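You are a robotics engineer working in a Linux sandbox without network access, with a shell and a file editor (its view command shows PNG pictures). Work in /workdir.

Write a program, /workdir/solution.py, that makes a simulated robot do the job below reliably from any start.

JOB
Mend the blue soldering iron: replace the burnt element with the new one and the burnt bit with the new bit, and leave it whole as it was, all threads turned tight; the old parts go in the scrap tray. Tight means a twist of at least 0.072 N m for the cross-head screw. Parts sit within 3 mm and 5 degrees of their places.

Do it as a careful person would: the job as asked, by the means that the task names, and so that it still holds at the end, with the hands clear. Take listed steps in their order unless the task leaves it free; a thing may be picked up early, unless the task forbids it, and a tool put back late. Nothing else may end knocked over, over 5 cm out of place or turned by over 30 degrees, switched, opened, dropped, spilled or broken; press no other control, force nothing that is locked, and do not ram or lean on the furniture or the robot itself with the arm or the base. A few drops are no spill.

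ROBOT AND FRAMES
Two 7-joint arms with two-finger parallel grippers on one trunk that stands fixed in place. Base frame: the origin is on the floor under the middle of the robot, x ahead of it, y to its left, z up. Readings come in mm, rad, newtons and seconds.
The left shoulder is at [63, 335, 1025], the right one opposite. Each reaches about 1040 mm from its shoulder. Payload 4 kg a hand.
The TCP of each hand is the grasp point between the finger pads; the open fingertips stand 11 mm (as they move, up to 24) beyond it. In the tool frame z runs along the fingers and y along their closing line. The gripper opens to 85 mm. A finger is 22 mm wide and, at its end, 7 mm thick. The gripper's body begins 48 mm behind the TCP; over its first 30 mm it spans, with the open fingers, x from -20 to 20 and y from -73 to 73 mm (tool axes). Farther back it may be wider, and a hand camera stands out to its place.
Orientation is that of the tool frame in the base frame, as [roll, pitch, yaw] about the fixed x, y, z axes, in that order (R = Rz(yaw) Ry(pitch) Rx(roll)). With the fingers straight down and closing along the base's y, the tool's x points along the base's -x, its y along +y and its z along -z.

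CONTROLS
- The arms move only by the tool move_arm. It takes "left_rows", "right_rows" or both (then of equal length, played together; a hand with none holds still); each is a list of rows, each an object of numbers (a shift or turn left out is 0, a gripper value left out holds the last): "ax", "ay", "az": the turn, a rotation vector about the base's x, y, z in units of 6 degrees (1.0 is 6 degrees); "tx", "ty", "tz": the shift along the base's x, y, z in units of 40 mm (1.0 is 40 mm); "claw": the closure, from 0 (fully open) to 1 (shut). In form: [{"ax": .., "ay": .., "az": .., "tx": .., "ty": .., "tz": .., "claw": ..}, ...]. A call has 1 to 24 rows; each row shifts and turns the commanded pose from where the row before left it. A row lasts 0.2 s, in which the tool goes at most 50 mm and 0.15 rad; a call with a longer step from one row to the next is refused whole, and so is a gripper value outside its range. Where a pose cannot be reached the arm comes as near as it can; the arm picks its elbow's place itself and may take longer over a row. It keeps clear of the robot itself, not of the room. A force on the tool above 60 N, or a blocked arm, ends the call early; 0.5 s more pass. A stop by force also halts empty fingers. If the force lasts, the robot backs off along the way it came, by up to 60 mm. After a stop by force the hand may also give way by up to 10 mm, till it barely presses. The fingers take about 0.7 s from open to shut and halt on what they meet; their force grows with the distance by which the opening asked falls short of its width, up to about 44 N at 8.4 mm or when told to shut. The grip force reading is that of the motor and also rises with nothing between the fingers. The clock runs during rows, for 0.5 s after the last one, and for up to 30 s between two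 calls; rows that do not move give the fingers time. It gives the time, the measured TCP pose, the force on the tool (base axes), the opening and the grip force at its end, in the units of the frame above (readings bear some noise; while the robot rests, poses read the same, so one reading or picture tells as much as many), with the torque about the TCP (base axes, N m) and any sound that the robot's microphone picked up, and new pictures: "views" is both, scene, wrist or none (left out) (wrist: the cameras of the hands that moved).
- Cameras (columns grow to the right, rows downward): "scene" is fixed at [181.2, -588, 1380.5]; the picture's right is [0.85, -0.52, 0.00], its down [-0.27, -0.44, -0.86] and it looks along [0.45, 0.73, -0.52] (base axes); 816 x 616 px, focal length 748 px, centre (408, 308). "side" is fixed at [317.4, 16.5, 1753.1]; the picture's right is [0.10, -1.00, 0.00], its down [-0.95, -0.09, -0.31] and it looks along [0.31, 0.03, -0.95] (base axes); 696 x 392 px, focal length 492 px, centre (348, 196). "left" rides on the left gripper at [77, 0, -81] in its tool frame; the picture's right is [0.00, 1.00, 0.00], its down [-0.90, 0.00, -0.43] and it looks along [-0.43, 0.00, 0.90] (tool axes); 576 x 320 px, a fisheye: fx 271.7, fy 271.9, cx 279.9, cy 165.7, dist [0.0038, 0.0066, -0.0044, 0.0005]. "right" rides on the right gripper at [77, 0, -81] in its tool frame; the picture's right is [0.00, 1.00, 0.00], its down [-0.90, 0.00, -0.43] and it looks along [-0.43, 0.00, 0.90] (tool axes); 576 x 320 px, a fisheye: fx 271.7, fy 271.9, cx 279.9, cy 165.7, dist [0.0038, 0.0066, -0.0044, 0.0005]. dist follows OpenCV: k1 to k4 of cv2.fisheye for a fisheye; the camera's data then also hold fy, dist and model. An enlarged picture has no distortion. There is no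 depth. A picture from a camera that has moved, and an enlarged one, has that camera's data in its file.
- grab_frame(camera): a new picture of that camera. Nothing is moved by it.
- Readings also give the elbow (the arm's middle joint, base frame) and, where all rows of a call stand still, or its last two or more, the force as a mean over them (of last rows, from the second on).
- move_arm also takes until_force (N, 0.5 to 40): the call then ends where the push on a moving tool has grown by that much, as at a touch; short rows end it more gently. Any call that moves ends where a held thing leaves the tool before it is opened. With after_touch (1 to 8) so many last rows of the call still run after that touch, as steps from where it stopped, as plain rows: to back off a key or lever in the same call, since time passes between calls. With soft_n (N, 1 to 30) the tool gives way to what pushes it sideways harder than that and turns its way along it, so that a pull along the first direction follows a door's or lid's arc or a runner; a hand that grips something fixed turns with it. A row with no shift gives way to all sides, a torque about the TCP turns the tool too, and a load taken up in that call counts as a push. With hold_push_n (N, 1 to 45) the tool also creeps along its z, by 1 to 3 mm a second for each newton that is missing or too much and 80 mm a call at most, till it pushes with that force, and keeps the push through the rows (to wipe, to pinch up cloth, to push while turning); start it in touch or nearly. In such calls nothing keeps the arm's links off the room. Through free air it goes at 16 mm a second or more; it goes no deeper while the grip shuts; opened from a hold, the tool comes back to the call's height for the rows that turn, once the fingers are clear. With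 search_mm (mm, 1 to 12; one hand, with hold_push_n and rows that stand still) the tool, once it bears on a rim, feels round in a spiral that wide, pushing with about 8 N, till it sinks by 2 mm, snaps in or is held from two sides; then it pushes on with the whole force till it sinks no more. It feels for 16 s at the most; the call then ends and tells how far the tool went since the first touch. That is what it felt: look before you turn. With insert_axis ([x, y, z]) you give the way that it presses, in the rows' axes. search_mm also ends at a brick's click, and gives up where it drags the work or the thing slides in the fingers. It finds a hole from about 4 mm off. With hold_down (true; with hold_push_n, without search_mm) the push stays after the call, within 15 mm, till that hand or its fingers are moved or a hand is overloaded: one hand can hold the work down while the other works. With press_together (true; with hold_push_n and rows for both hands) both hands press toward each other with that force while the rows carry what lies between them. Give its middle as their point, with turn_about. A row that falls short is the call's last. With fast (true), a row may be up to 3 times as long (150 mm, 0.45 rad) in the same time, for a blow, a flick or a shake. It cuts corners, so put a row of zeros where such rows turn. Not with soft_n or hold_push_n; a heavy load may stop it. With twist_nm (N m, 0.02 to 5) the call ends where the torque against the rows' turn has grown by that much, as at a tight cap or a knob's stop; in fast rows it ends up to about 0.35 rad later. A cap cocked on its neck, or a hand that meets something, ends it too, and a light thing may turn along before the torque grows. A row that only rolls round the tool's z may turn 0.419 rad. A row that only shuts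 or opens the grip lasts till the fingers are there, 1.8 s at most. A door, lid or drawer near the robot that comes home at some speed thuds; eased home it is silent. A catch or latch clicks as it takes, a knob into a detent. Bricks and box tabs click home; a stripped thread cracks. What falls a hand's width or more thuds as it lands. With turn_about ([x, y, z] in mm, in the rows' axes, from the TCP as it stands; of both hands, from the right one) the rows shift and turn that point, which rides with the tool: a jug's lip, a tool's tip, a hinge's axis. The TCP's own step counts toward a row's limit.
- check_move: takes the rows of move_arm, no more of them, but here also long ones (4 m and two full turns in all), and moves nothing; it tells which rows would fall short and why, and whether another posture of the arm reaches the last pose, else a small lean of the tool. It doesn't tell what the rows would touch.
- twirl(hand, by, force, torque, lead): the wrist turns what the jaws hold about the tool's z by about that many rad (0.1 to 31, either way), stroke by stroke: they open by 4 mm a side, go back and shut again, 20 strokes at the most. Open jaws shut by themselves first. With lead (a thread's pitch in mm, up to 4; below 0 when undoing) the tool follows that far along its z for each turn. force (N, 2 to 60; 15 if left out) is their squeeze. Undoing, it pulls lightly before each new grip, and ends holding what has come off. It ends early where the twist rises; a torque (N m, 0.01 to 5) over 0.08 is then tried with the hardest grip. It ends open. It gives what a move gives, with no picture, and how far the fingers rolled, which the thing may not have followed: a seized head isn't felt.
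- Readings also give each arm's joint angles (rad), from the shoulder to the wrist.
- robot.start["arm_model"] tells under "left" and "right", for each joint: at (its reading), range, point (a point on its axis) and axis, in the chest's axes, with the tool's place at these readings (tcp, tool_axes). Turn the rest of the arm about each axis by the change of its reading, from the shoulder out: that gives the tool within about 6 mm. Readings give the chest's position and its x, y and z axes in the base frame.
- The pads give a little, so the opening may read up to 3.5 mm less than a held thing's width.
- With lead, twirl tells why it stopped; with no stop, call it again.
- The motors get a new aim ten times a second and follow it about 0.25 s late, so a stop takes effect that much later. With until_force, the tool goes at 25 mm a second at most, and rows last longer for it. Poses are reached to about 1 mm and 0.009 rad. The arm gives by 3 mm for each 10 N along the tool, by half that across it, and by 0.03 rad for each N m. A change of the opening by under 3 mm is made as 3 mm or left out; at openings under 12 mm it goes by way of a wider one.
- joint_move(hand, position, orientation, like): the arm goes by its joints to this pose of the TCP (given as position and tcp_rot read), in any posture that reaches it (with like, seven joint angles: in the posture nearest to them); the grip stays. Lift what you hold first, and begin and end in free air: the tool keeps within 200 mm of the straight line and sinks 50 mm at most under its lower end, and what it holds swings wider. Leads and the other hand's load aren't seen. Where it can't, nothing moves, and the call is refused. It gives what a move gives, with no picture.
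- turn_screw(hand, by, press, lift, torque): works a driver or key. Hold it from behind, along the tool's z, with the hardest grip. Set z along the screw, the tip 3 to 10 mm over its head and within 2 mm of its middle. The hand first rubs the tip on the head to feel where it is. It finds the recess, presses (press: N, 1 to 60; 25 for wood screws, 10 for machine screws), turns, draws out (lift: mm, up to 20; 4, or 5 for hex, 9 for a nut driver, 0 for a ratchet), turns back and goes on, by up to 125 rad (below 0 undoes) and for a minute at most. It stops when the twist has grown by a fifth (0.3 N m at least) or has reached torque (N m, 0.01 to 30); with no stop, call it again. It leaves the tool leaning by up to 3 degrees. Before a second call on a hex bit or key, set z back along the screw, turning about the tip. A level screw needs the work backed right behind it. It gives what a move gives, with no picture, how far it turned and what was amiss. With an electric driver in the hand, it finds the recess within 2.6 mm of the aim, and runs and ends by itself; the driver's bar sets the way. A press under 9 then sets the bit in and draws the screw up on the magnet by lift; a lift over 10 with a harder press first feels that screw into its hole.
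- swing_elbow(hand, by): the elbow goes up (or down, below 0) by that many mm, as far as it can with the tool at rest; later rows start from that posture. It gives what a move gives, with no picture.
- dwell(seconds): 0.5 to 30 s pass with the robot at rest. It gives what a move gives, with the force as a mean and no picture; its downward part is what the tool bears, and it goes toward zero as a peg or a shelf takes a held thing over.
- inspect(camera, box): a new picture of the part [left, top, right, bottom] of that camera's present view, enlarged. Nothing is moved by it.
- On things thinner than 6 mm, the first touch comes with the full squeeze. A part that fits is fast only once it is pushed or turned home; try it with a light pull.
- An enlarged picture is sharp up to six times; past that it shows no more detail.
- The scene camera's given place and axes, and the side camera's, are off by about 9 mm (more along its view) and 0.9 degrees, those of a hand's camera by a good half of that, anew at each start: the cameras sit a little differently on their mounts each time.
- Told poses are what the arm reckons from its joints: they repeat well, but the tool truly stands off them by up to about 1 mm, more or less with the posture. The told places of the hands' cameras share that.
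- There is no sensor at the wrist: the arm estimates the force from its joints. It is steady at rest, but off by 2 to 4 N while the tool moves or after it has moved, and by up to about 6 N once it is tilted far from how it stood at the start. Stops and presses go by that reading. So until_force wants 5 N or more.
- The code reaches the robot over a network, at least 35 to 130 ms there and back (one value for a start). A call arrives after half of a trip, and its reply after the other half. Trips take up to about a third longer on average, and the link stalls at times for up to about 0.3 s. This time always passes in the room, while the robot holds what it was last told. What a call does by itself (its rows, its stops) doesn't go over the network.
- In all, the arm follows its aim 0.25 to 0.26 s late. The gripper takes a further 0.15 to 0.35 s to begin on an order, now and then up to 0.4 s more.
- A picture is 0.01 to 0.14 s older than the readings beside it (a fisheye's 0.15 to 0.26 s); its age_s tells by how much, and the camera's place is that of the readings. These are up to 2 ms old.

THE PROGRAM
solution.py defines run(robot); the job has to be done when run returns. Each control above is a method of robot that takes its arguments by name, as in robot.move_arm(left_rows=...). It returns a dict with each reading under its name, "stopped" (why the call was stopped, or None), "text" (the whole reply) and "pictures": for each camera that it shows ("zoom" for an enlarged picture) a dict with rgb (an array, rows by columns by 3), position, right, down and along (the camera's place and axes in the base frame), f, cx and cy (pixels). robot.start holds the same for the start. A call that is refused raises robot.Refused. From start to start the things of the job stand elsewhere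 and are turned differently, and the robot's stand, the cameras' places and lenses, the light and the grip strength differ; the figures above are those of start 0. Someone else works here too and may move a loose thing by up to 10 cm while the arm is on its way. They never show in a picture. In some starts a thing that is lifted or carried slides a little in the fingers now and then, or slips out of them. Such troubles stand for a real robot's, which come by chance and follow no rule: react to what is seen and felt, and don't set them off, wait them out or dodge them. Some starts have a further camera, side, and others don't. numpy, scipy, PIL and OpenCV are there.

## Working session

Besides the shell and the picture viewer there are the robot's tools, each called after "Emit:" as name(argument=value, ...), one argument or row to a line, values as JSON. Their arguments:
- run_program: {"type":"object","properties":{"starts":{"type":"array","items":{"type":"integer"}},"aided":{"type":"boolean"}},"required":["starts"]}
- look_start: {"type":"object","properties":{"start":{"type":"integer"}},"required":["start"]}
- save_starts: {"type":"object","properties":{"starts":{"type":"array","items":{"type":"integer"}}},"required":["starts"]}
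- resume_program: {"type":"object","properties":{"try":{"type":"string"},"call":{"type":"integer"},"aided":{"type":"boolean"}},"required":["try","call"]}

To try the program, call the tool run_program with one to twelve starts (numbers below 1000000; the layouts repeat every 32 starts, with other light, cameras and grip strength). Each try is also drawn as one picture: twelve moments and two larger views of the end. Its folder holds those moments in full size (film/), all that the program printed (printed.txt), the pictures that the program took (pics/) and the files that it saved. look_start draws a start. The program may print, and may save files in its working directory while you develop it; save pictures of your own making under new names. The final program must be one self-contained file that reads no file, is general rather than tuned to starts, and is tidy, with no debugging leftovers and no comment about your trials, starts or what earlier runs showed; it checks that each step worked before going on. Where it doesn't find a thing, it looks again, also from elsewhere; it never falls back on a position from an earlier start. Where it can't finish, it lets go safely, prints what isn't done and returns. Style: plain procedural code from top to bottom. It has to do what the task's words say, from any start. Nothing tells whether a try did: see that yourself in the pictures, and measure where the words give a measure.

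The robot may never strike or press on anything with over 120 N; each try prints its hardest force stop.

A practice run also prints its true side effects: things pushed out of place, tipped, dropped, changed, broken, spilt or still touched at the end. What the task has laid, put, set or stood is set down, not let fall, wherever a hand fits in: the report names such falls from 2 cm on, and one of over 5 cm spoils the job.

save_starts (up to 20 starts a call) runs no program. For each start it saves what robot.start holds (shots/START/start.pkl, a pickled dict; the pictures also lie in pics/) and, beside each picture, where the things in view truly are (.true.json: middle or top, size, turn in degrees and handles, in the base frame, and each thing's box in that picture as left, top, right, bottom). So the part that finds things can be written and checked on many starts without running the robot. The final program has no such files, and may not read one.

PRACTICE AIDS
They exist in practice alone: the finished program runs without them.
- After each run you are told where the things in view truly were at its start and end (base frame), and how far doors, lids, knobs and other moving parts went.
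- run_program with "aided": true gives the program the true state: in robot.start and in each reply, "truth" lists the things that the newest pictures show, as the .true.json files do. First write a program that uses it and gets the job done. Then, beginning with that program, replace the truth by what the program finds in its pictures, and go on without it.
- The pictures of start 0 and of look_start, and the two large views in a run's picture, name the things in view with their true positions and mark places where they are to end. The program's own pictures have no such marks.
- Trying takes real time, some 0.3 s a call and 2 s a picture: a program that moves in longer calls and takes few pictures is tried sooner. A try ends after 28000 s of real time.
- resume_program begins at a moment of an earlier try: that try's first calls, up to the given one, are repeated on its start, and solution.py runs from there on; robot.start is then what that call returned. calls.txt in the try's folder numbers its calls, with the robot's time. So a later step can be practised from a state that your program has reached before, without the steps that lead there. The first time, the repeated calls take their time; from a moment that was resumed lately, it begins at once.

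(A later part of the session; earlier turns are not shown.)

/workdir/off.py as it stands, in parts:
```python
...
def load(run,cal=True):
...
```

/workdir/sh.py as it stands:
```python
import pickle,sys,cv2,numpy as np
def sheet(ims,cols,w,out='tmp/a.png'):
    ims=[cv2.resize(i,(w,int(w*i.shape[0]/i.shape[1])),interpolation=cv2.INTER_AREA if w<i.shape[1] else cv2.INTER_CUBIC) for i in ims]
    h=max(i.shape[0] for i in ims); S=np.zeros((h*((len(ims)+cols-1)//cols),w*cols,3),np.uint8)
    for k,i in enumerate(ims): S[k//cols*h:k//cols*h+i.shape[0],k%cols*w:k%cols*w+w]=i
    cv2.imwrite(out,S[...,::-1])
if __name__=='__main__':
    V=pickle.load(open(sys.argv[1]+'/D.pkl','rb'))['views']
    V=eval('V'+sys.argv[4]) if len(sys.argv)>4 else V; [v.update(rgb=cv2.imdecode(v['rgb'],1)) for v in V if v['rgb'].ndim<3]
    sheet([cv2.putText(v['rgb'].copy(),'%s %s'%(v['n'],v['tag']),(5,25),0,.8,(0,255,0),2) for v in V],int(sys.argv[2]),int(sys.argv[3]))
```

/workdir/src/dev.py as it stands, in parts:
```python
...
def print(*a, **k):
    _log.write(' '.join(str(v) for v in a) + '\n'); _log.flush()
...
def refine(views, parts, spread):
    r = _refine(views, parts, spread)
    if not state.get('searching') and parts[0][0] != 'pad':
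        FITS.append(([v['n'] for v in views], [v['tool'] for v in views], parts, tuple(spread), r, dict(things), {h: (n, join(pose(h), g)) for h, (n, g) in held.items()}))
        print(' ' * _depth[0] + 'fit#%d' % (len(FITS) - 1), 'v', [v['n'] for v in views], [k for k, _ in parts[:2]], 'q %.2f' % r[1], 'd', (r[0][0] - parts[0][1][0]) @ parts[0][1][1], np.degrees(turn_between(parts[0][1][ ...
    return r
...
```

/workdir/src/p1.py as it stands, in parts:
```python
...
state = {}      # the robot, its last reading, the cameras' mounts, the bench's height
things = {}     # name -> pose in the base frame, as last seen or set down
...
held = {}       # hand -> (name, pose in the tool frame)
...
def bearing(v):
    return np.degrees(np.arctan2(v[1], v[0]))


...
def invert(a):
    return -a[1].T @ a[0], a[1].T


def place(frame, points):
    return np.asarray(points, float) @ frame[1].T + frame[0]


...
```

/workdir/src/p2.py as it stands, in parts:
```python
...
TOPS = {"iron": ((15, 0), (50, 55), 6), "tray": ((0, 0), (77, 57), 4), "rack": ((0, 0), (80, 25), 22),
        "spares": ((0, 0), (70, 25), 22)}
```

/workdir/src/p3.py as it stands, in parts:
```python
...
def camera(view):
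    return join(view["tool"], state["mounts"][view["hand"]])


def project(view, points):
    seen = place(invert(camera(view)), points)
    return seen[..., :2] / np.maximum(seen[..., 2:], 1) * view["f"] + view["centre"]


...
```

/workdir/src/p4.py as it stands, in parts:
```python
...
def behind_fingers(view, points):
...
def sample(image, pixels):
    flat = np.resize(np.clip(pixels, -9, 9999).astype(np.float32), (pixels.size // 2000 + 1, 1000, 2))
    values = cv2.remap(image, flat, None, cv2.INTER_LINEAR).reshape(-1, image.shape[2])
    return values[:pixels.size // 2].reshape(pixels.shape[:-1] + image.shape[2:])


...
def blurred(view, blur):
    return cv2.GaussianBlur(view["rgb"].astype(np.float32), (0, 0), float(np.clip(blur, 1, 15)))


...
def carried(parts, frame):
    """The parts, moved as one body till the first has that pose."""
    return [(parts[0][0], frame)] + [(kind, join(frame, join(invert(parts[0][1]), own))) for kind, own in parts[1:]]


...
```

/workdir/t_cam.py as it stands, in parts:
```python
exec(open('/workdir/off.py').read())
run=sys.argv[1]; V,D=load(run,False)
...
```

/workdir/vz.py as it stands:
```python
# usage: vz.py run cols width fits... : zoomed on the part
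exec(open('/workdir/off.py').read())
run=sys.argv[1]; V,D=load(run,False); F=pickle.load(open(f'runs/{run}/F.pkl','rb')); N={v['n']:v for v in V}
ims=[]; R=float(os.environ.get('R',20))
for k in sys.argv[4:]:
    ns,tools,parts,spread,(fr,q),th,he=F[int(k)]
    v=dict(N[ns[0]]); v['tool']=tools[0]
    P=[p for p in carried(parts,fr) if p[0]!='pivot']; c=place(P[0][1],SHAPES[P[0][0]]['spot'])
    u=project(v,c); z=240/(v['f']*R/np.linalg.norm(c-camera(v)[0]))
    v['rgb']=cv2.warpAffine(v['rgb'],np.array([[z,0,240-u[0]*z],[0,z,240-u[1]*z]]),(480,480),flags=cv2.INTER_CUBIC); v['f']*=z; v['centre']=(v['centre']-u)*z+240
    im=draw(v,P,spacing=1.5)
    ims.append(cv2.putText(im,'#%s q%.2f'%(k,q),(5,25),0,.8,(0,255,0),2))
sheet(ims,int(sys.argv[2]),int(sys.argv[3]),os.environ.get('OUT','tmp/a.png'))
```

```bash
cd /workdir && sed -n '334,351p;465,583p' runs/028_start2/log.txt | sed 's/  */ /g' | grep -v "^ File\|~~\|\^\^" | cut -c1-170; R=45 python vz.py 028_start0 3 480 207 209 212 205 206 229
```

```text
=== step 3 taking out the first screw call 454 t 999.0 real 1698
>take (first screw,(<[ 737.3 -115.3 752.2] z[-0. -0. 1.]>)) c 454 t 999.0
 choose_grip -> (3.27,right,(74,11.50,(-11.70,0,22.10))) 
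 fit#178 v [460] ['iron', 'element'] q 0.86 d [-0.28 0. 2.23] [ 0. 0. -0.13]
 fit#179 v [460] ['screw'] q 0.72 d [-0. 0.04 0.06] [-0.04 -0.02 0. ]
 confirm (right,first screw,0) -> True 
 grip_and_lift -> True w 8.8 F [ 0.5 -2.3 -2.3]
take -> right 
>deliver c 466 t 1020.6
 STOP 469 joint_move stopped (right hand): the held thing left the tool
 TEXT joint_move ['heard: thud']
>hunt (first screw,[ 632.14 -119.43 944.58]) c 470 t 1026.8
 search screw (<[673.2 -27.5 764.7] z[-0. -0. -1.]>,0.33)
 search screw (<[ 460.9 -100.7 758.9] z[-0. -0. -1.]>,0.46)
 search screw (<[600.1 -24.1 764.6] z[ 0. -0. -1.]>,0.43)
 search screw (<[ 496.7 -115.5 744.3] z[ 0.33 -0.94 0. ]>,0.42)
 search screw (<[ 844.7 -221. 744.4] z[ 0.01 -1. 0. ]>,0.30)
 search screw (<[689.5 89. 744.3] z[ 0.94 0.34 -0. ]>,0.51)
=== step 10 putting in the first screw call 668 t 1385.3 real 2238
>take (first screw,(<[602.4 20.9 877.1] z[0. 0. 1.]>)) c 668 t 1385.3
 choose_grip -> (3.46,left,(90,11.50,(-11,0,21.50))) 
 fit#221 v [672] ['screw'] q 0.22 d [-0. 0.61 -0.03] [-0.33 0.01 0. ]
 search screw (<[663. 87.6 758.7] z[-0. 0. -1.]>,0.37)
 fit#222 v [674] ['screw'] q 0.24 d [-0. 0.12 -0.03] [-0.06 0. 0. ]
 search screw (<[605.9 66.6 765.1] z[-0. 0. -1.]>,0.34)
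 fit#223 v [676] ['screw'] q 0.21 d [-0.02 0.11 -0.04] [-0.12 -0. 0. ]
 search screw (<[688.9 66.2 744.4] z[-0.34 0.94 -0.01]>,0.29)
 >hunt (first screw,[689.45 89.05 744.3 ]) c 676 t 1401.6
 search screw (<[786.2 128.2 744.4] z[0.65 0.76 0. ]>,0.53)
 confirm (left,first screw,0) -> False 
 choose_grip -> (4456.57,left,(90,11.50,(-11,0,21.50))) 
 >lay_in_the_open (first screw) c 688 t 1428.6
 fit#224 v [692] ['screw'] q 0.25 d [ 0.03 0.38 -0.01] [-0.14 0.01 -0. ]
 search screw (<[746.8 124.8 758.8] z[-0. 0. -1.]>,0.46)
 confirm (left,first screw) -> True 
 choose_grip -> (1177.84,left,(90,11.50,(-11,0,21.50))) 
 >lay_in_the_open (first screw) c 692 t 1437.4
 fit#225 v [699] ['screw'] q 0.06 d [0.17 0.16 0.04] [-0.03 0.05 0. ]
 search screw (<[682.9 85.8 744.2] z[-0.94 -0.34 -0. ]>,0.27)
 fit#226 v [701] ['screw'] q 0.09 d [-0.79 -0.27 0.01] [ 0.07 -0.2 0. ]
 search screw (<[815.4 169.2 744.2] z[ 0.49 0.87 -0. ]>,0.34)
 fit#227 v [703] ['screw'] q 0.10 d [ 0.27 -0.03 -0.03] [0. 0.06 0. ]
 search screw (<[814.1 166.1 744.3] z[ 0.5 0.87 -0. ]>,0.29)
 >hunt (first screw,[746.79 124.79 758.79]) c 703 t 1457.2
 search screw (<[643.7 60.8 764.8] z[ 0. -0. -1.]>,0.55)
 confirm (left,first screw) -> False 
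 choose_grip -> (5987.96,right,(90,11.50,(-11,0,21.50))) 
 >lay_in_the_open (first screw) c 713 t 1476.2
 fit#228 v [719] ['screw'] q 0.07 d [1.02 0.4 0.02] [-0.07 0.18 -0. ]
 search screw (<[560.7 -28.8 744.3] z[ 0.87 -0.5 0. ]>,0.41)
 fit#229 v [721] ['screw'] q 0.14 d [0.92 0.46 0.08] [-0.09 0.19 -0. ]
 search screw (<[677.4 81.4 758.8] z[-0. 0. -1.]>,0.42)
 fit#230 v [723] ['screw'] q 0.11 d [1.09 0.55 0.12] [-0.06 0.09 0. ]
 search screw (<[677.8 67.9 764.8] z[ 0. -0. -1.]>,0.45)
 confirm (left,first screw) -> True 
 choose_grip -> (8728.41,left,(90,11.50,(-11,0,21.50))) 
 >lay_in_the_open (first screw) c 723 t 1499.0
 fit#231 v [728] ['screw'] q 0.25 d [ 1.89 1.42 -0.1 ] [-0.29 0.4 -0. ]
 search screw (<[600.7 66. 764.8] z[-0. 0. -1.]>,0.30)
 fit#232 v [730] ['screw'] q 0.33 d [ 2.6 1.5 -0.16] [-0.3 0.51 0. ]
 search screw (<[657.4 -25.6 750.3] z[-1. 0.01 -0. ]>,0.34)
 fit#233 v [732] ['screw'] q 0.29 d [ 2.38 1.19 -0.18] [-0.26 0.49 0. ]
 search screw (<[631. -22.6 750.3] z[ 1. 0.01 -0.01]>,0.29)
 >hunt (first screw,[677.78 67.85 764.79]) c 732 t 1518.0
 search screw (<[768.1 116.3 744.3] z[ 0.77 0.65 -0. ]>,0.54)
 confirm (left,first screw) -> False 
 choose_grip -> (2951.67,left,(90,11.50,(-11,0,21.50))) 
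 >lay_in_the_open (first screw) c 744 t 1545.0
 fit#234 v [748] ['screw'] q 0.31 d [-0.02 -0.27 -0.28] [-0. -0.01 0. ]
 search screw (<[730.3 125. 758.8] z[-0. 0. -1.]>,0.50)
 confirm (left,first screw) -> True 
 choose_grip -> (1177.95,left,(90,11.50,(-11,0,21.50))) 
 >lay_in_the_open (first screw) c 748 t 1553.6
 fit#235 v [755] ['screw'] q 0.02 d [-0.32 0.13 -0.03] [-0.04 -0.07 -0. ]
 search screw (<[665.3 80. 750.5] z[-0.86 -0.51 0.01]>,0.25)
 fit#236 v [757] ['screw'] q 0.02 d [ 0.15 -0.1 0. ] [ 0.01 0.01 -0. ]
 search screw (<[675.7 68.9 765.1] z[-0. -0. -1.]>,0.26)
 fit#237 v [759] ['screw'] q 0.02 d [-0.06 0.04 -0. ] [-0. -0.01 -0. ]
 search screw (<[681.4 85.8 744.3] z[-0.94 -0.34 0. ]>,0.27)
 >hunt (first screw,[730.27 124.98 758.78]) c 759 t 1573.7
 search screw (<[836.2 239.4 744.3] z[0.5 0.87 0. ]>,0.48)
 search screw (<[840.2 246.6 744.6] z[0.36 0.94 0.01]>,0.46)
 search screw (<[787.5 131.6 758.8] z[-0. 0. -1.]>,0.58)
 confirm (left,first screw) -> False 
 choose_grip -> (1178.37,left,(90,11.50,(-11,0,21.50))) 
 >lay_in_the_open (first screw) c 789 t 1631.7
 fit#238 v [793] ['screw'] q 0.02 d [-0.02 0.01 -0. ] [-0. -0. -0.]
 search screw (<[883.7 160.7 744.5] z[0.17 0.98 0. ]>,0.37)
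 fit#239 v [795] ['screw'] q 0.02 d [-0.52 -0.35 -0.18] [ 0.06 -0.07 -0. ]
 search screw (<[882.9 86.9 744.3] z[ 0.34 0.94 -0. ]>,0.37)
 fit#240 v [797] ['screw'] q 0.06 d [-0.57 -0.45 -0.21] [ 0.07 -0.08 -0. ]
 search screw (<[882.5 86.8 744.1] z[ 0.34 0.94 -0.01]>,0.39)
 >hunt (first screw,[787.46 131.61 758.76]) c 797 t 1647.3
 search screw (<[835. 235.6 744.3] z[ 0.49 0.87 -0. ]>,0.57)
 confirm (left,first screw) -> False 
Traceback (most recent call last):
<run_path>.Failed: the first screw could not be taken

Trouble in putting in the first screw: the first screw could not be taken
>take (first screw,(<[602.4 20.9 877.1] z[0. 0. 1.]>)) c 803 t 1663.2
 choose_grip -> (5658.86,left,(90,11.50,(-11,0,21.50))) 
 >lay_in_the_open (first screw) c 803 t 1663.2
 fit#241 v [807] ['screw'] q 0.23 d [-0.02 -0.07 0.03] [-0.06 0.01 -0. ]
 search screw (<[902.2 340. 744.4] z[0.5 0.86 0. ]>,0.34)
 fit#242 v [809] ['screw'] q 0.24 d [-0.02 0.06 0.14] [-0.07 0. 0. ]
 search screw (<[902.3 339.9 744.4] z[0.51 0.86 0. ]>,0.34)
 fit#243 v [811] ['screw'] q 0.22 d [ 0.06 0.27 -0.04] [-0.13 0.02 -0. ]
 search screw (<[895. 331.3 744.3] z[ 0.63 0.78 -0. ]>,0.37)
 >hunt (first screw,[834.97 235.63 744.32]) c 811 t 1680.9
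 search screw (<[897. 335.1 758.7] z[ 0. -0. -1.]>,0.59)
 confirm (left,first screw) -> False 
 choose_grip -> (8599.24,right,(90,11.50,(-11,0,21.50))) 
 >lay_in_the_open (first screw) c 817 t 1699.0
 fit#244 v [821] ['screw'] q 0.00 d [-0.01 0.03 0. ] [ 0. 0. -0.]
 search screw (<[930.6 395. 744.3] z[ 0.34 0.94 -0. ]>,0.35)
 fit#245 v [823] ['screw'] q 0.02 d [0.08 0.14 0.03] [-0.03 0.01 0. ]
 search screw (<[931.6 400.3 744.1] z[ 0.35 0.94 -0. ]>,0.37)
 fit#246 v [825] ['screw'] q 0.07 d [-0.88 -0.67 -0.31] [ 0.1 -0.13 0. ]
 search screw (<[931.8 399.2 744.2] z[ 0.34 0.94 -0.01]>,0.36)
 >hunt (first screw,[897.04 335.08 758.74]) c 825 t 1714.3
 search screw (<[929.2 431. 744.4] z[ 0.87 -0.5 0. ]>,0.48)
 search screw (<[642.5 250.2 758.8] z[ 0. -0. -1.]>,0.48)
 search screw (<[619.8 326.4 758.8] z[-0. 0. -1.]>,0.36)
 search screw (<[605.9 242. 781. ] z[-0. -0. -1.]>,0.54)
 confirm (left,first screw) -> False 
 choose_grip -> (952.76,left,(90,11.50,(-11,0,21.50))) 
 >lay_in_the_open (first screw) c 844 t 1759.8
```

View /workdir/tmp/a.png

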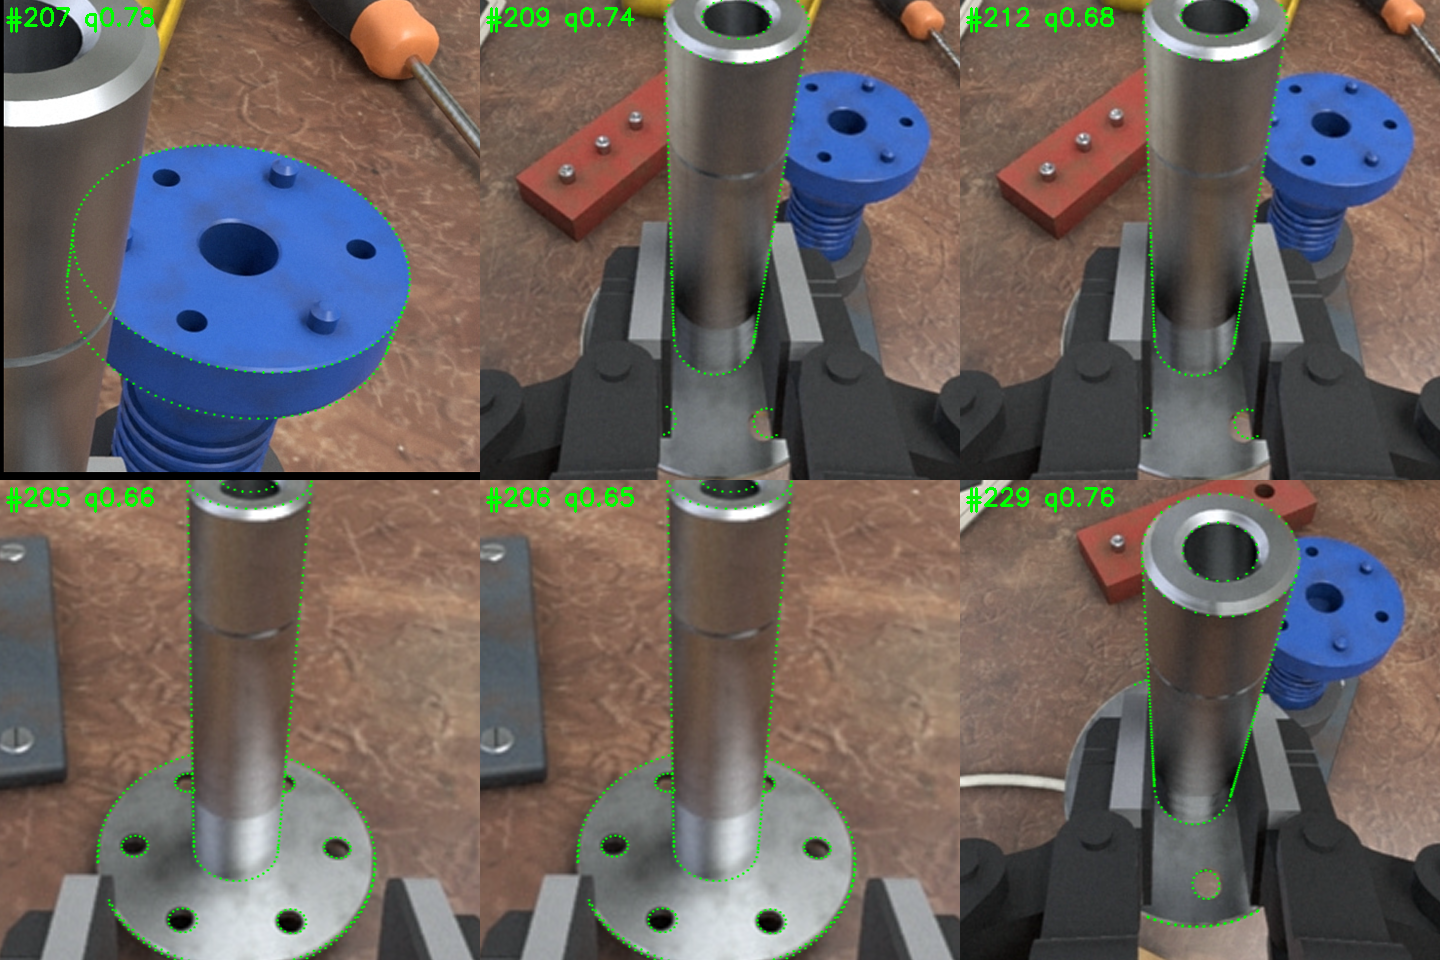

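```bash
cd /workdir && cat > t_hv.py <<'E'
exec(open('/workdir/off.py').read())
V,D=load('028_start2',False); ims=[]
for v in V:
    if 470<=v['n']<=509:
        im=v['rgb'].copy(); u=project(v,np.array([465,-103,744.])); cv2.circle(im,tuple(int(a) for a in u),40,(0,255,0),1)
        ims.append(cv2.putText(im,'%d'%v['n'],(5,25),0,.8,(0,255,0),2)); print(v['n'],v['rgb'].shape,v['f'],camera(v)[0],u)
sheet(ims[:6],3,520,'tmp/b.png')
E
python t_hv.py
```

```text
474 (576, 576, 3) 371.5 [ 595.56 -115.88  995.71] [356.51 485.93]
476 (576, 576, 3) 371.5 [ 601.71 -139.19  995.68] [188.71 468.7 ]
478 (576, 576, 3) 370.7 [548.48 -76.09 995.55] [388.2  401.29]
480 (576, 576, 3) 370.7 [555.44 -99.54 996.06] [267.83 424.21]
484 (576, 576, 3) 371.5 [ 662.51  -47.38 1049.74] [510.83 439.85]
490 (576, 576, 3) 371.5 [685.09 -99.51 995.04] [200.95 601.59]
492 (576, 576, 3) 370.7 [ 549.09 -206.64  996.12] [210.38 465.19]
494 (576, 576, 3) 370.7 [ 555.07 -231.03  995.84] [ 88.62 358.82]
496 (576, 576, 3) 371.5 [ 679.07 -206.29  995.84] [272.91 644.21]
498 (576, 576, 3) 370.0 [ 684.82 -229.65  995.76] [ 26.76 536.85]
502 (576, 576, 3) 371.5 [582.47  92.25 995.06] [498.14  50.81]
508 (576, 576, 3) 371.5 [543.9   40.68 995.13] [433.16 486.08]
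```

View /workdir/tmp/b.png

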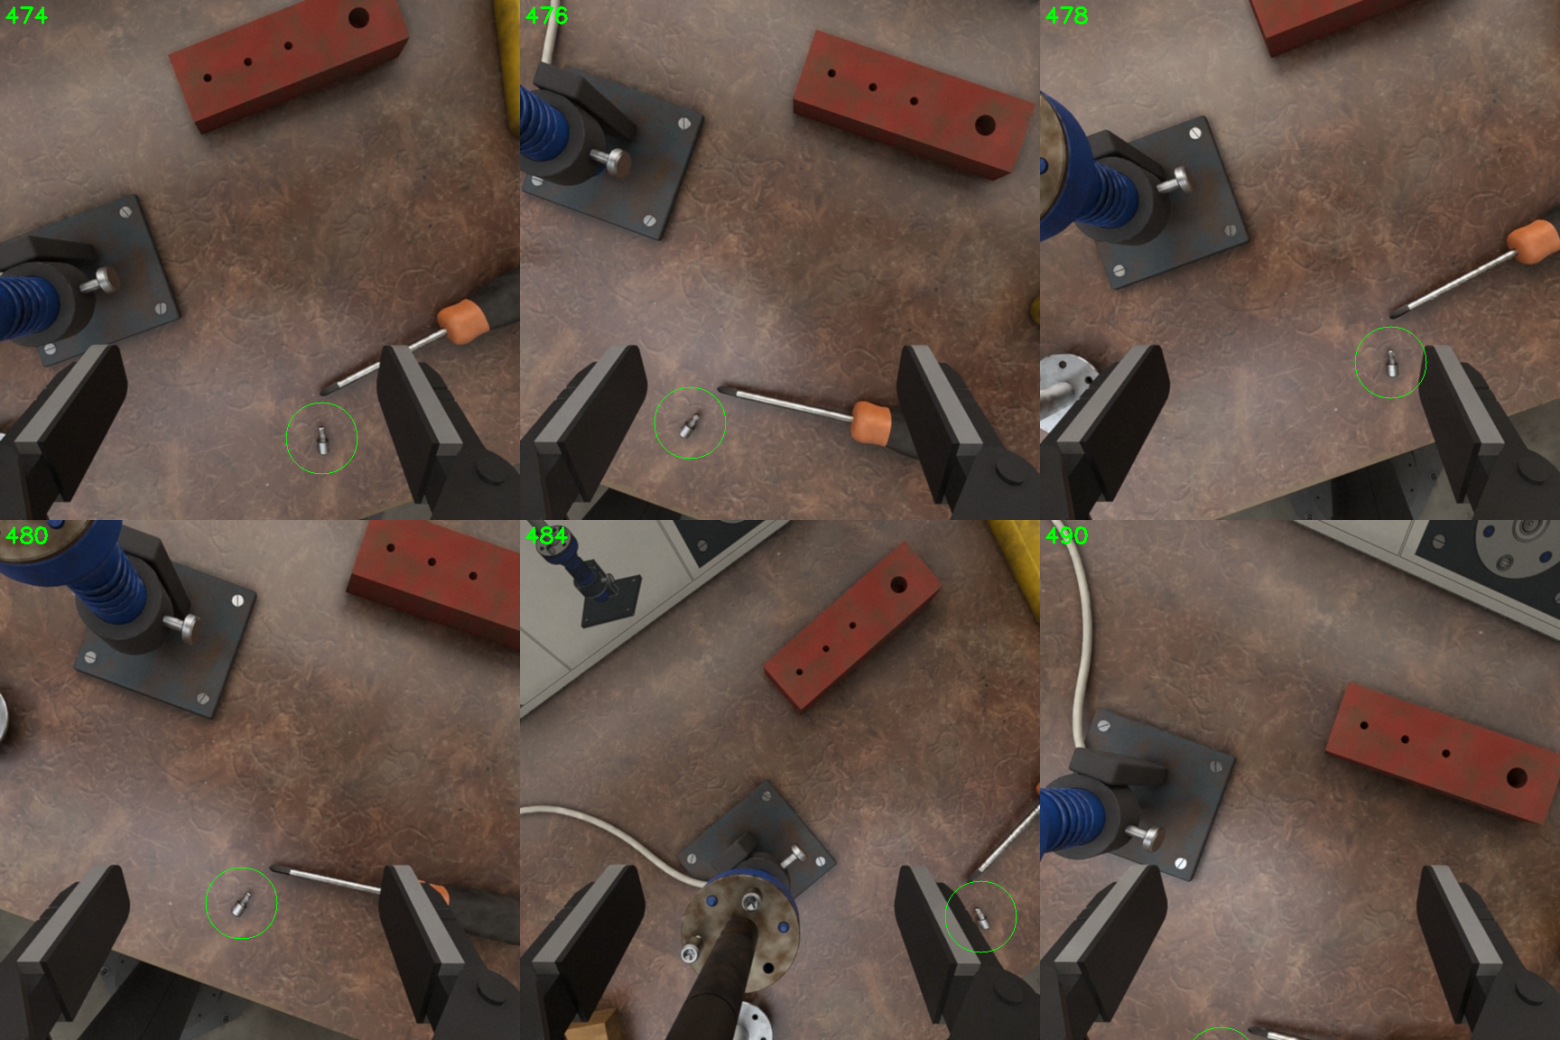

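```bash
cd /workdir && cat > t_spin.py <<'E'
exec(open('/workdir/off.py').read())
for run in ('028_start0','028_start1','028_start5','028_start2','027_start3'):
    V,D=load(run,False); F=pickle.load(open(f'runs/{run}/F.pkl','rb')); N={v['n']:v for v in V}; last=None
    for k,(ns,tools,parts,spread,(fr,q),th,he) in enumerate(F):
        v=N[ns[0]]
        if v['tag']!='7' or 'new element' not in v['true']: continue
        ty=v['true']['new element'][0]['yaw']; m=lambda a:(a+30)%60-30
        things.clear(); things.update(th); held.clear()
        if parts[0][0]=='element' and spread[5]==30: print(run,k,'before grip: est-true %.1f'%m(bearing(fr[1][:,0])-ty+30))
        if parts[0][0]=='iron': print(run,k,'iron yaw %.2f'%bearing(fr[1][:,0]),fr[0])
        if parts[0][0]=='pivot' and spread[0]>2:
            e=carried(parts,fr)[1][1]; r,q2=refine([v],[('element',e)],(0,0,0,0,0,6))
            print(run,k,'in hand: est-true %.1f  refit %.1f q %.2f'%(m(bearing(e[1][:,0])-ty+30),m(bearing(r[1][:,0])-ty+30),q2),'hole dir',np.round(m(bearing(-v['tool'][1][:,2])-bearing(e[1][:,0]))))
E
python t_spin.py; grep -h "lower_into" runs/028_start[1250]/log.txt | sed 's/  */ /g' | cut -c1-150
```

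```text
028_start0 206 before grip: est-true 0.6
028_start0 207 iron yaw 0.32 [625.07 119.72 881.14]
028_start0 209 in hand: est-true 3.3  refit 0.4 q 0.75 hole dir -29.0
028_start0 210 iron yaw 0.32 [624.99 120.1  881.11]
028_start0 212 in hand: est-true 4.1  refit 1.3 q 0.70 hole dir -29.0
028_start0 213 iron yaw 0.32 [624.86 119.66 881.04]
028_start0 215 in hand: est-true 4.2  refit 2.1 q 0.68 hole dir -29.0
028_start0 216 iron yaw 0.32 [624.96 118.99 881.01]
028_start0 218 in hand: est-true 5.2  refit 2.8 q 0.69 hole dir -29.0
028_start0 219 iron yaw 0.32 [624.86 119.86 881.25]
028_start0 221 in hand: est-true 5.1  refit 2.7 q 0.71 hole dir -29.0
028_start0 222 iron yaw 0.32 [624.9  120.02 881.48]
028_start0 224 in hand: est-true 7.3  refit 0.7 q 0.71 hole dir -29.0
028_start0 226 before grip: est-true -0.9
028_start0 227 iron yaw 0.32 [624.71 120.08 880.83]
028_start0 229 in hand: est-true -1.9  refit -0.8 q 0.77 hole dir -6.0
028_start0 230 iron yaw 0.13 [624.96 119.79 881.89]
028_start1 247 before grip: est-true 0.8
028_start1 248 iron yaw 0.07 [575.55 120.33 882.34]
028_start1 250 in hand: est-true -2.0  refit 0.7 q 0.63 hole dir -13.0
028_start1 251 iron yaw 0.21 [574.88 119.85 882.29]
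028_start5 209 before grip: est-true -0.2
028_start5 210 iron yaw -0.02 [624.48 -29.51 881.41]
028_start5 212 in hand: est-true -0.0  refit -0.1 q 0.79 hole dir 20.0
028_start5 213 iron yaw 0.07 [624.58 -29.32 881.43]
028_start2 201 before grip: est-true -0.4
028_start2 202 iron yaw -0.04 [626.26  20.52 882.24]
028_start2 204 in hand: est-true 0.1  refit 0.2 q 0.75 hole dir 1.0
028_start2 205 iron yaw 0.02 [625.9   20.2  882.51]
027_start3 203 before grip: est-true 1.6
027_start3 204 iron yaw 0.22 [675.15  70.96 881.49]
027_start3 206 in hand: est-true 1.4  refit -0.1 q 0.67 hole dir -1.0
027_start3 207 iron yaw 0.24 [675.33  70.98 881.82]
 lower_into -> True foot-goal [ 0.36 0.65 -0.75] F [-1.6 -2.3 3.4] TRUE [760.0, 49.0, 762.0] [752.0, 771.0] tilt 0 yaw -44.0
 lower_into -> True foot-goal [ 0.91 0.05 -0.56] F [ 0. -1.2 5.1] TRUE [743.0, 24.0, 762.0] [752.0, 771.0] tilt 0 yaw -4.0
 lower_into -> True foot-goal [ 0.62 0.17 -0.24] F [ 0.1 -0.3 3. ] TRUE [727.0, 0.0, 762.0] [752.0, 772.0] tilt 4 yaw -140.0
 lower_into -> False foot-goal [ 0.19 -0.24 20.35] F [-0.9 -3.4 -1.2] TRUE [625.0, 120.0, 939.0] [889.0, 989.0] tilt 1 yaw 26.0
 lower_into -> False foot-goal [ 0.57 -0.7 21.01] F [ 1.1 -1.8 -0.5] TRUE [625.0, 121.0, 940.0] [890.0, 990.0] tilt 1 yaw 26.0
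 lower_into -> False foot-goal [ 1.52 0.25 21.01] F [-0.7 -3.9 -0.8] TRUE [626.0, 122.0, 940.0] [890.0, 990.0] tilt 1 yaw 25.0
 lower_into -> False foot-goal [ 1.7 -0.62 20.91] F [-0.2 -2.1 -1.2] TRUE [626.0, 120.0, 940.0] [890.0, 990.0] tilt 1 yaw 25.0
 lower_into -> False foot-goal [ 0.78 -0.01 20.08] F [ 0.5 -1.6 -1.9] TRUE [626.0, 121.0, 939.0] [889.0, 989.0] tilt 0 yaw 25.0
 lower_into -> False foot-goal [ 1.35 -0.73 20.18] F [ 0.7 -1.3 -0.4] TRUE [626.0, 120.0, 940.0] [890.0, 989.0] tilt 1 yaw 19.0
 lower_into -> True foot-goal [ 0.27 -0.3 2.94] F [ 0. -2.8 -0.7] TRUE [625.0, 120.0, 922.0] [872.0, 972.0] tilt 0 yaw 32.0
 lower_into -> True foot-goal [-0.24 0.54 0.54] F [ 0.3 -2.5 -1.6] TRUE [636.0, 139.0, 887.0] [877.0, 896.0] tilt 0 yaw 122.0
 lower_into -> False foot-goal [-1.37 0.17 14.61] F [-0.1 0.9 2.2] TRUE [634.0, 102.0, 901.0] [891.0, 911.0] tilt 3 yaw 93.0
 lower_into -> True foot-goal [ 0.14 0.36 -0.41] F [1.7 2.2 7.1] TRUE [636.0, 101.0, 887.0] [877.0, 896.0] tilt 0 yaw 92.0
 lower_into -> True foot-goal [-0.89 -0.4 0.98] F [ 0.8 -0.6 2.5] TRUE [603.0, 120.0, 887.0] [877.0, 896.0] tilt 0 yaw -136.0
 lower_into -> True foot-goal [ 0.45 0.14 -1.76] F [-1.7 -2.2 4.9] TRUE [718.0, 22.0, 762.0] [752.0, 771.0] tilt 1 yaw 28.0
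 lower_into -> True foot-goal [ 0.11 0.26 -0.83] F [-1.4 -1.4 4.7] TRUE [709.0, -6.0, 762.0] [752.0, 771.0] tilt 0 yaw -39.0
 lower_into -> True foot-goal [-0.45 -0.08 -0.12] F [-0.1 -1.2 2.7] TRUE [693.0, -34.0, 762.0] [752.0, 771.0] tilt 0 yaw 168.0
 lower_into -> True foot-goal [ 0.05 -1.89 1.81] F [-0.4 -2.2 9.9] TRUE [575.0, 120.0, 922.0] [872.0, 972.0] tilt 0 yaw 152.0
 lower_into -> True foot-goal [-0.01 0.18 -0.72] F [ 1. -1.6 1.3] TRUE [586.0, 139.0, 887.0] [877.0, 896.0] tilt 0 yaw 136.0
 lower_into -> True foot-goal [ 0.48 0.15 -0.3 ] F [-4. 3.3 3.2] TRUE [586.0, 101.0, 887.0] [877.0, 896.0] tilt 0 yaw -19.0
 lower_into -> True foot-goal [-0.15 -0.33 -0.5 ] F [-2. -0.5 5.9] TRUE [553.0, 120.0, 887.0] [877.0, 896.0] tilt 0 yaw 124.0
 lower_into -> True foot-goal [-0.26 0.44 -0.95] F [-1.3 -1.7 2.2] TRUE [738.0, -145.0, 762.0] [752.0, 771.0] tilt 0 yaw -55.0
 lower_into -> True foot-goal [ 0.25 -0.3 -1.08] F [ 2.4 -0.3 4.5] TRUE [737.0, -173.0, 761.0] [752.0, 771.0] tilt 0 yaw 84.0
 lower_into -> True foot-goal [-0.15 -0.27 -0.38] F [ 0.6 -3.4 5.3] TRUE [625.0, 20.0, 919.0] [869.0, 969.0] tilt 1 yaw 90.0
 lower_into -> True foot-goal [-0.61 -1.3 -0.6 ] F [ 0.3 -4.7 3.7] TRUE [636.0, 39.0, 887.0] [877.0, 896.0] tilt 0 yaw 80.0
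 lower_into -> True foot-goal [ 0.04 -0.21 -0.18] F [-0.6 -0.9 1.4] TRUE [636.0, 1.0, 887.0] [877.0, 896.0] tilt 0 yaw 1.0
 lower_into -> True foot-goal [ 0.38 -0.15 0.2 ] F [1.4 1.1 7.2] TRUE [615.0, -137.0, 762.0] [752.0, 771.0] tilt 0 yaw -87.0
 lower_into -> True foot-goal [ 0.88 0.2 -0.47] F [-0.2 0.1 0.7] TRUE [621.0, -167.0, 762.0] [752.0, 771.0] tilt 0 yaw -134.0
 lower_into -> True foot-goal [ 0.63 -0.72 0.13] F [ 1.5 -0.6 8. ] TRUE [625.0, -197.0, 762.0] [752.0, 771.0] tilt 0 yaw 148.0
 lower_into -> True foot-goal [ 0.35 0.38 -1.02] F [0.2 0.5 3.1] TRUE [625.0, -30.0, 919.0] [869.0, 969.0] tilt 1 yaw -29.0
 lower_into -> True foot-goal [-0.05 0.68 0.18] F [ 2.4 -3. 4.4] TRUE [636.0, -11.0, 887.0] [877.0, 896.0] tilt 0 yaw 59.0
 lower_into -> True foot-goal [-0.42 0.08 0.87] F [ 0.6 -1.5 0.6] TRUE [636.0, -49.0, 887.0] [877.0, 896.0] tilt 0 yaw -102.0
 lower_into -> True foot-goal [-0.27 -0.27 2.15] F [ 0.3 0.1 -1.6] TRUE [603.0, -30.0, 889.0] [880.0, 899.0] tilt 0 yaw -157.0
```

```bash
cd /workdir && cat > t_nov.py <<'E'
exec(open('/workdir/off.py').read())
def contrast(view, grid, grain):
    zoom = view["f"] / np.linalg.norm(grid.mean((0, 1)) - camera(view)[0])
    rgb = sample(blurred(view, 0.5 * grain * zoom), project(view, grid))
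    hidden = cv2.dilate(((rgb.min(2) <= 0) | behind_fingers(view, grid)).astype(np.uint8), np.ones((7, 7))) > 0
    fine, coarse = (cv2.GaussianBlur(np.log(rgb + 10), (0, 0), blur / grain) for blur in (1.8, 8))
    return np.where(hidden[..., None], np.nan, fine - coarse)
def novelty(views, S, grid, grain):
    before = [contrast(v, grid, grain) for v in S]
    return np.nan_to_num(np.fmin.reduce([np.linalg.norm(now - then, axis=2) for now in (contrast(v, grid, grain) for v in views) for then in before]))
ims=[]
for run,sets in (('028_start2',[((474,476),(600,-100)),((478,480),(560,-80)),((502,508),(600,60)),((672,),(690,89))]),('027_start0',[((47,49),(560,70))])):
    V,D=load(run,False); N={v['n']:v for v in V}; S=[v for v in V if v['tag']=='survey' and v['opening']>80 and v['f']<380]; things.update(D['things'])
    print([v['n'] for v in V if 44<v['n']<54],len(S))
    for ns,mid in sets:
        g=1.5; grid=np.dstack(np.meshgrid(*[np.arange(m-200,m+200,g) for m in mid],[state['bench']+4.5]))
        for name in TOPS.keys()&things.keys():
            offset,half,top=TOPS[name]; grid[(np.abs(place(invert(things[name]),grid)[...,:2]-offset)<half).all(2),2]+=top
        t=time.time(); vs=[N[n] for n in ns if n in N]; nov=novelty(vs,S,grid,g); i=np.unravel_index(nov.argmax(),nov.shape); print(ns,grid[i],nov.max(),np.percentile(nov,[50,90,99]),time.time()-t)
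        ims+=[sample(vs[0]['rgb'],project(vs[0],grid)),np.dstack([np.clip(nov*400,0,255).astype(np.uint8)]*3)]
sheet(ims,4,380,'tmp/a.png')
E
python t_nov.py
```

```text
[47, 48, 53] 10
(474, 476) [529.    51.   744.32] 1.076745 [0.01 0.06 0.45] 1.0036725997924805
(478, 480) [ 507.   -245.5   744.32] 1.4899814 [0.01 0.08 0.49] 0.908825159072876
(502, 508) [566.5  241.   744.32] 1.3708894 [0.01 0.08 0.75] 1.0167336463928223
(672,) [754.   193.5  744.32] 1.5059733 [0.   0.01 0.39] 0.9225924015045166
[47, 53] 10
(47, 49) [684.   -80.5  745.22] 1.6685247 [0.01 0.11 0.59] 1.0248606204986572
```

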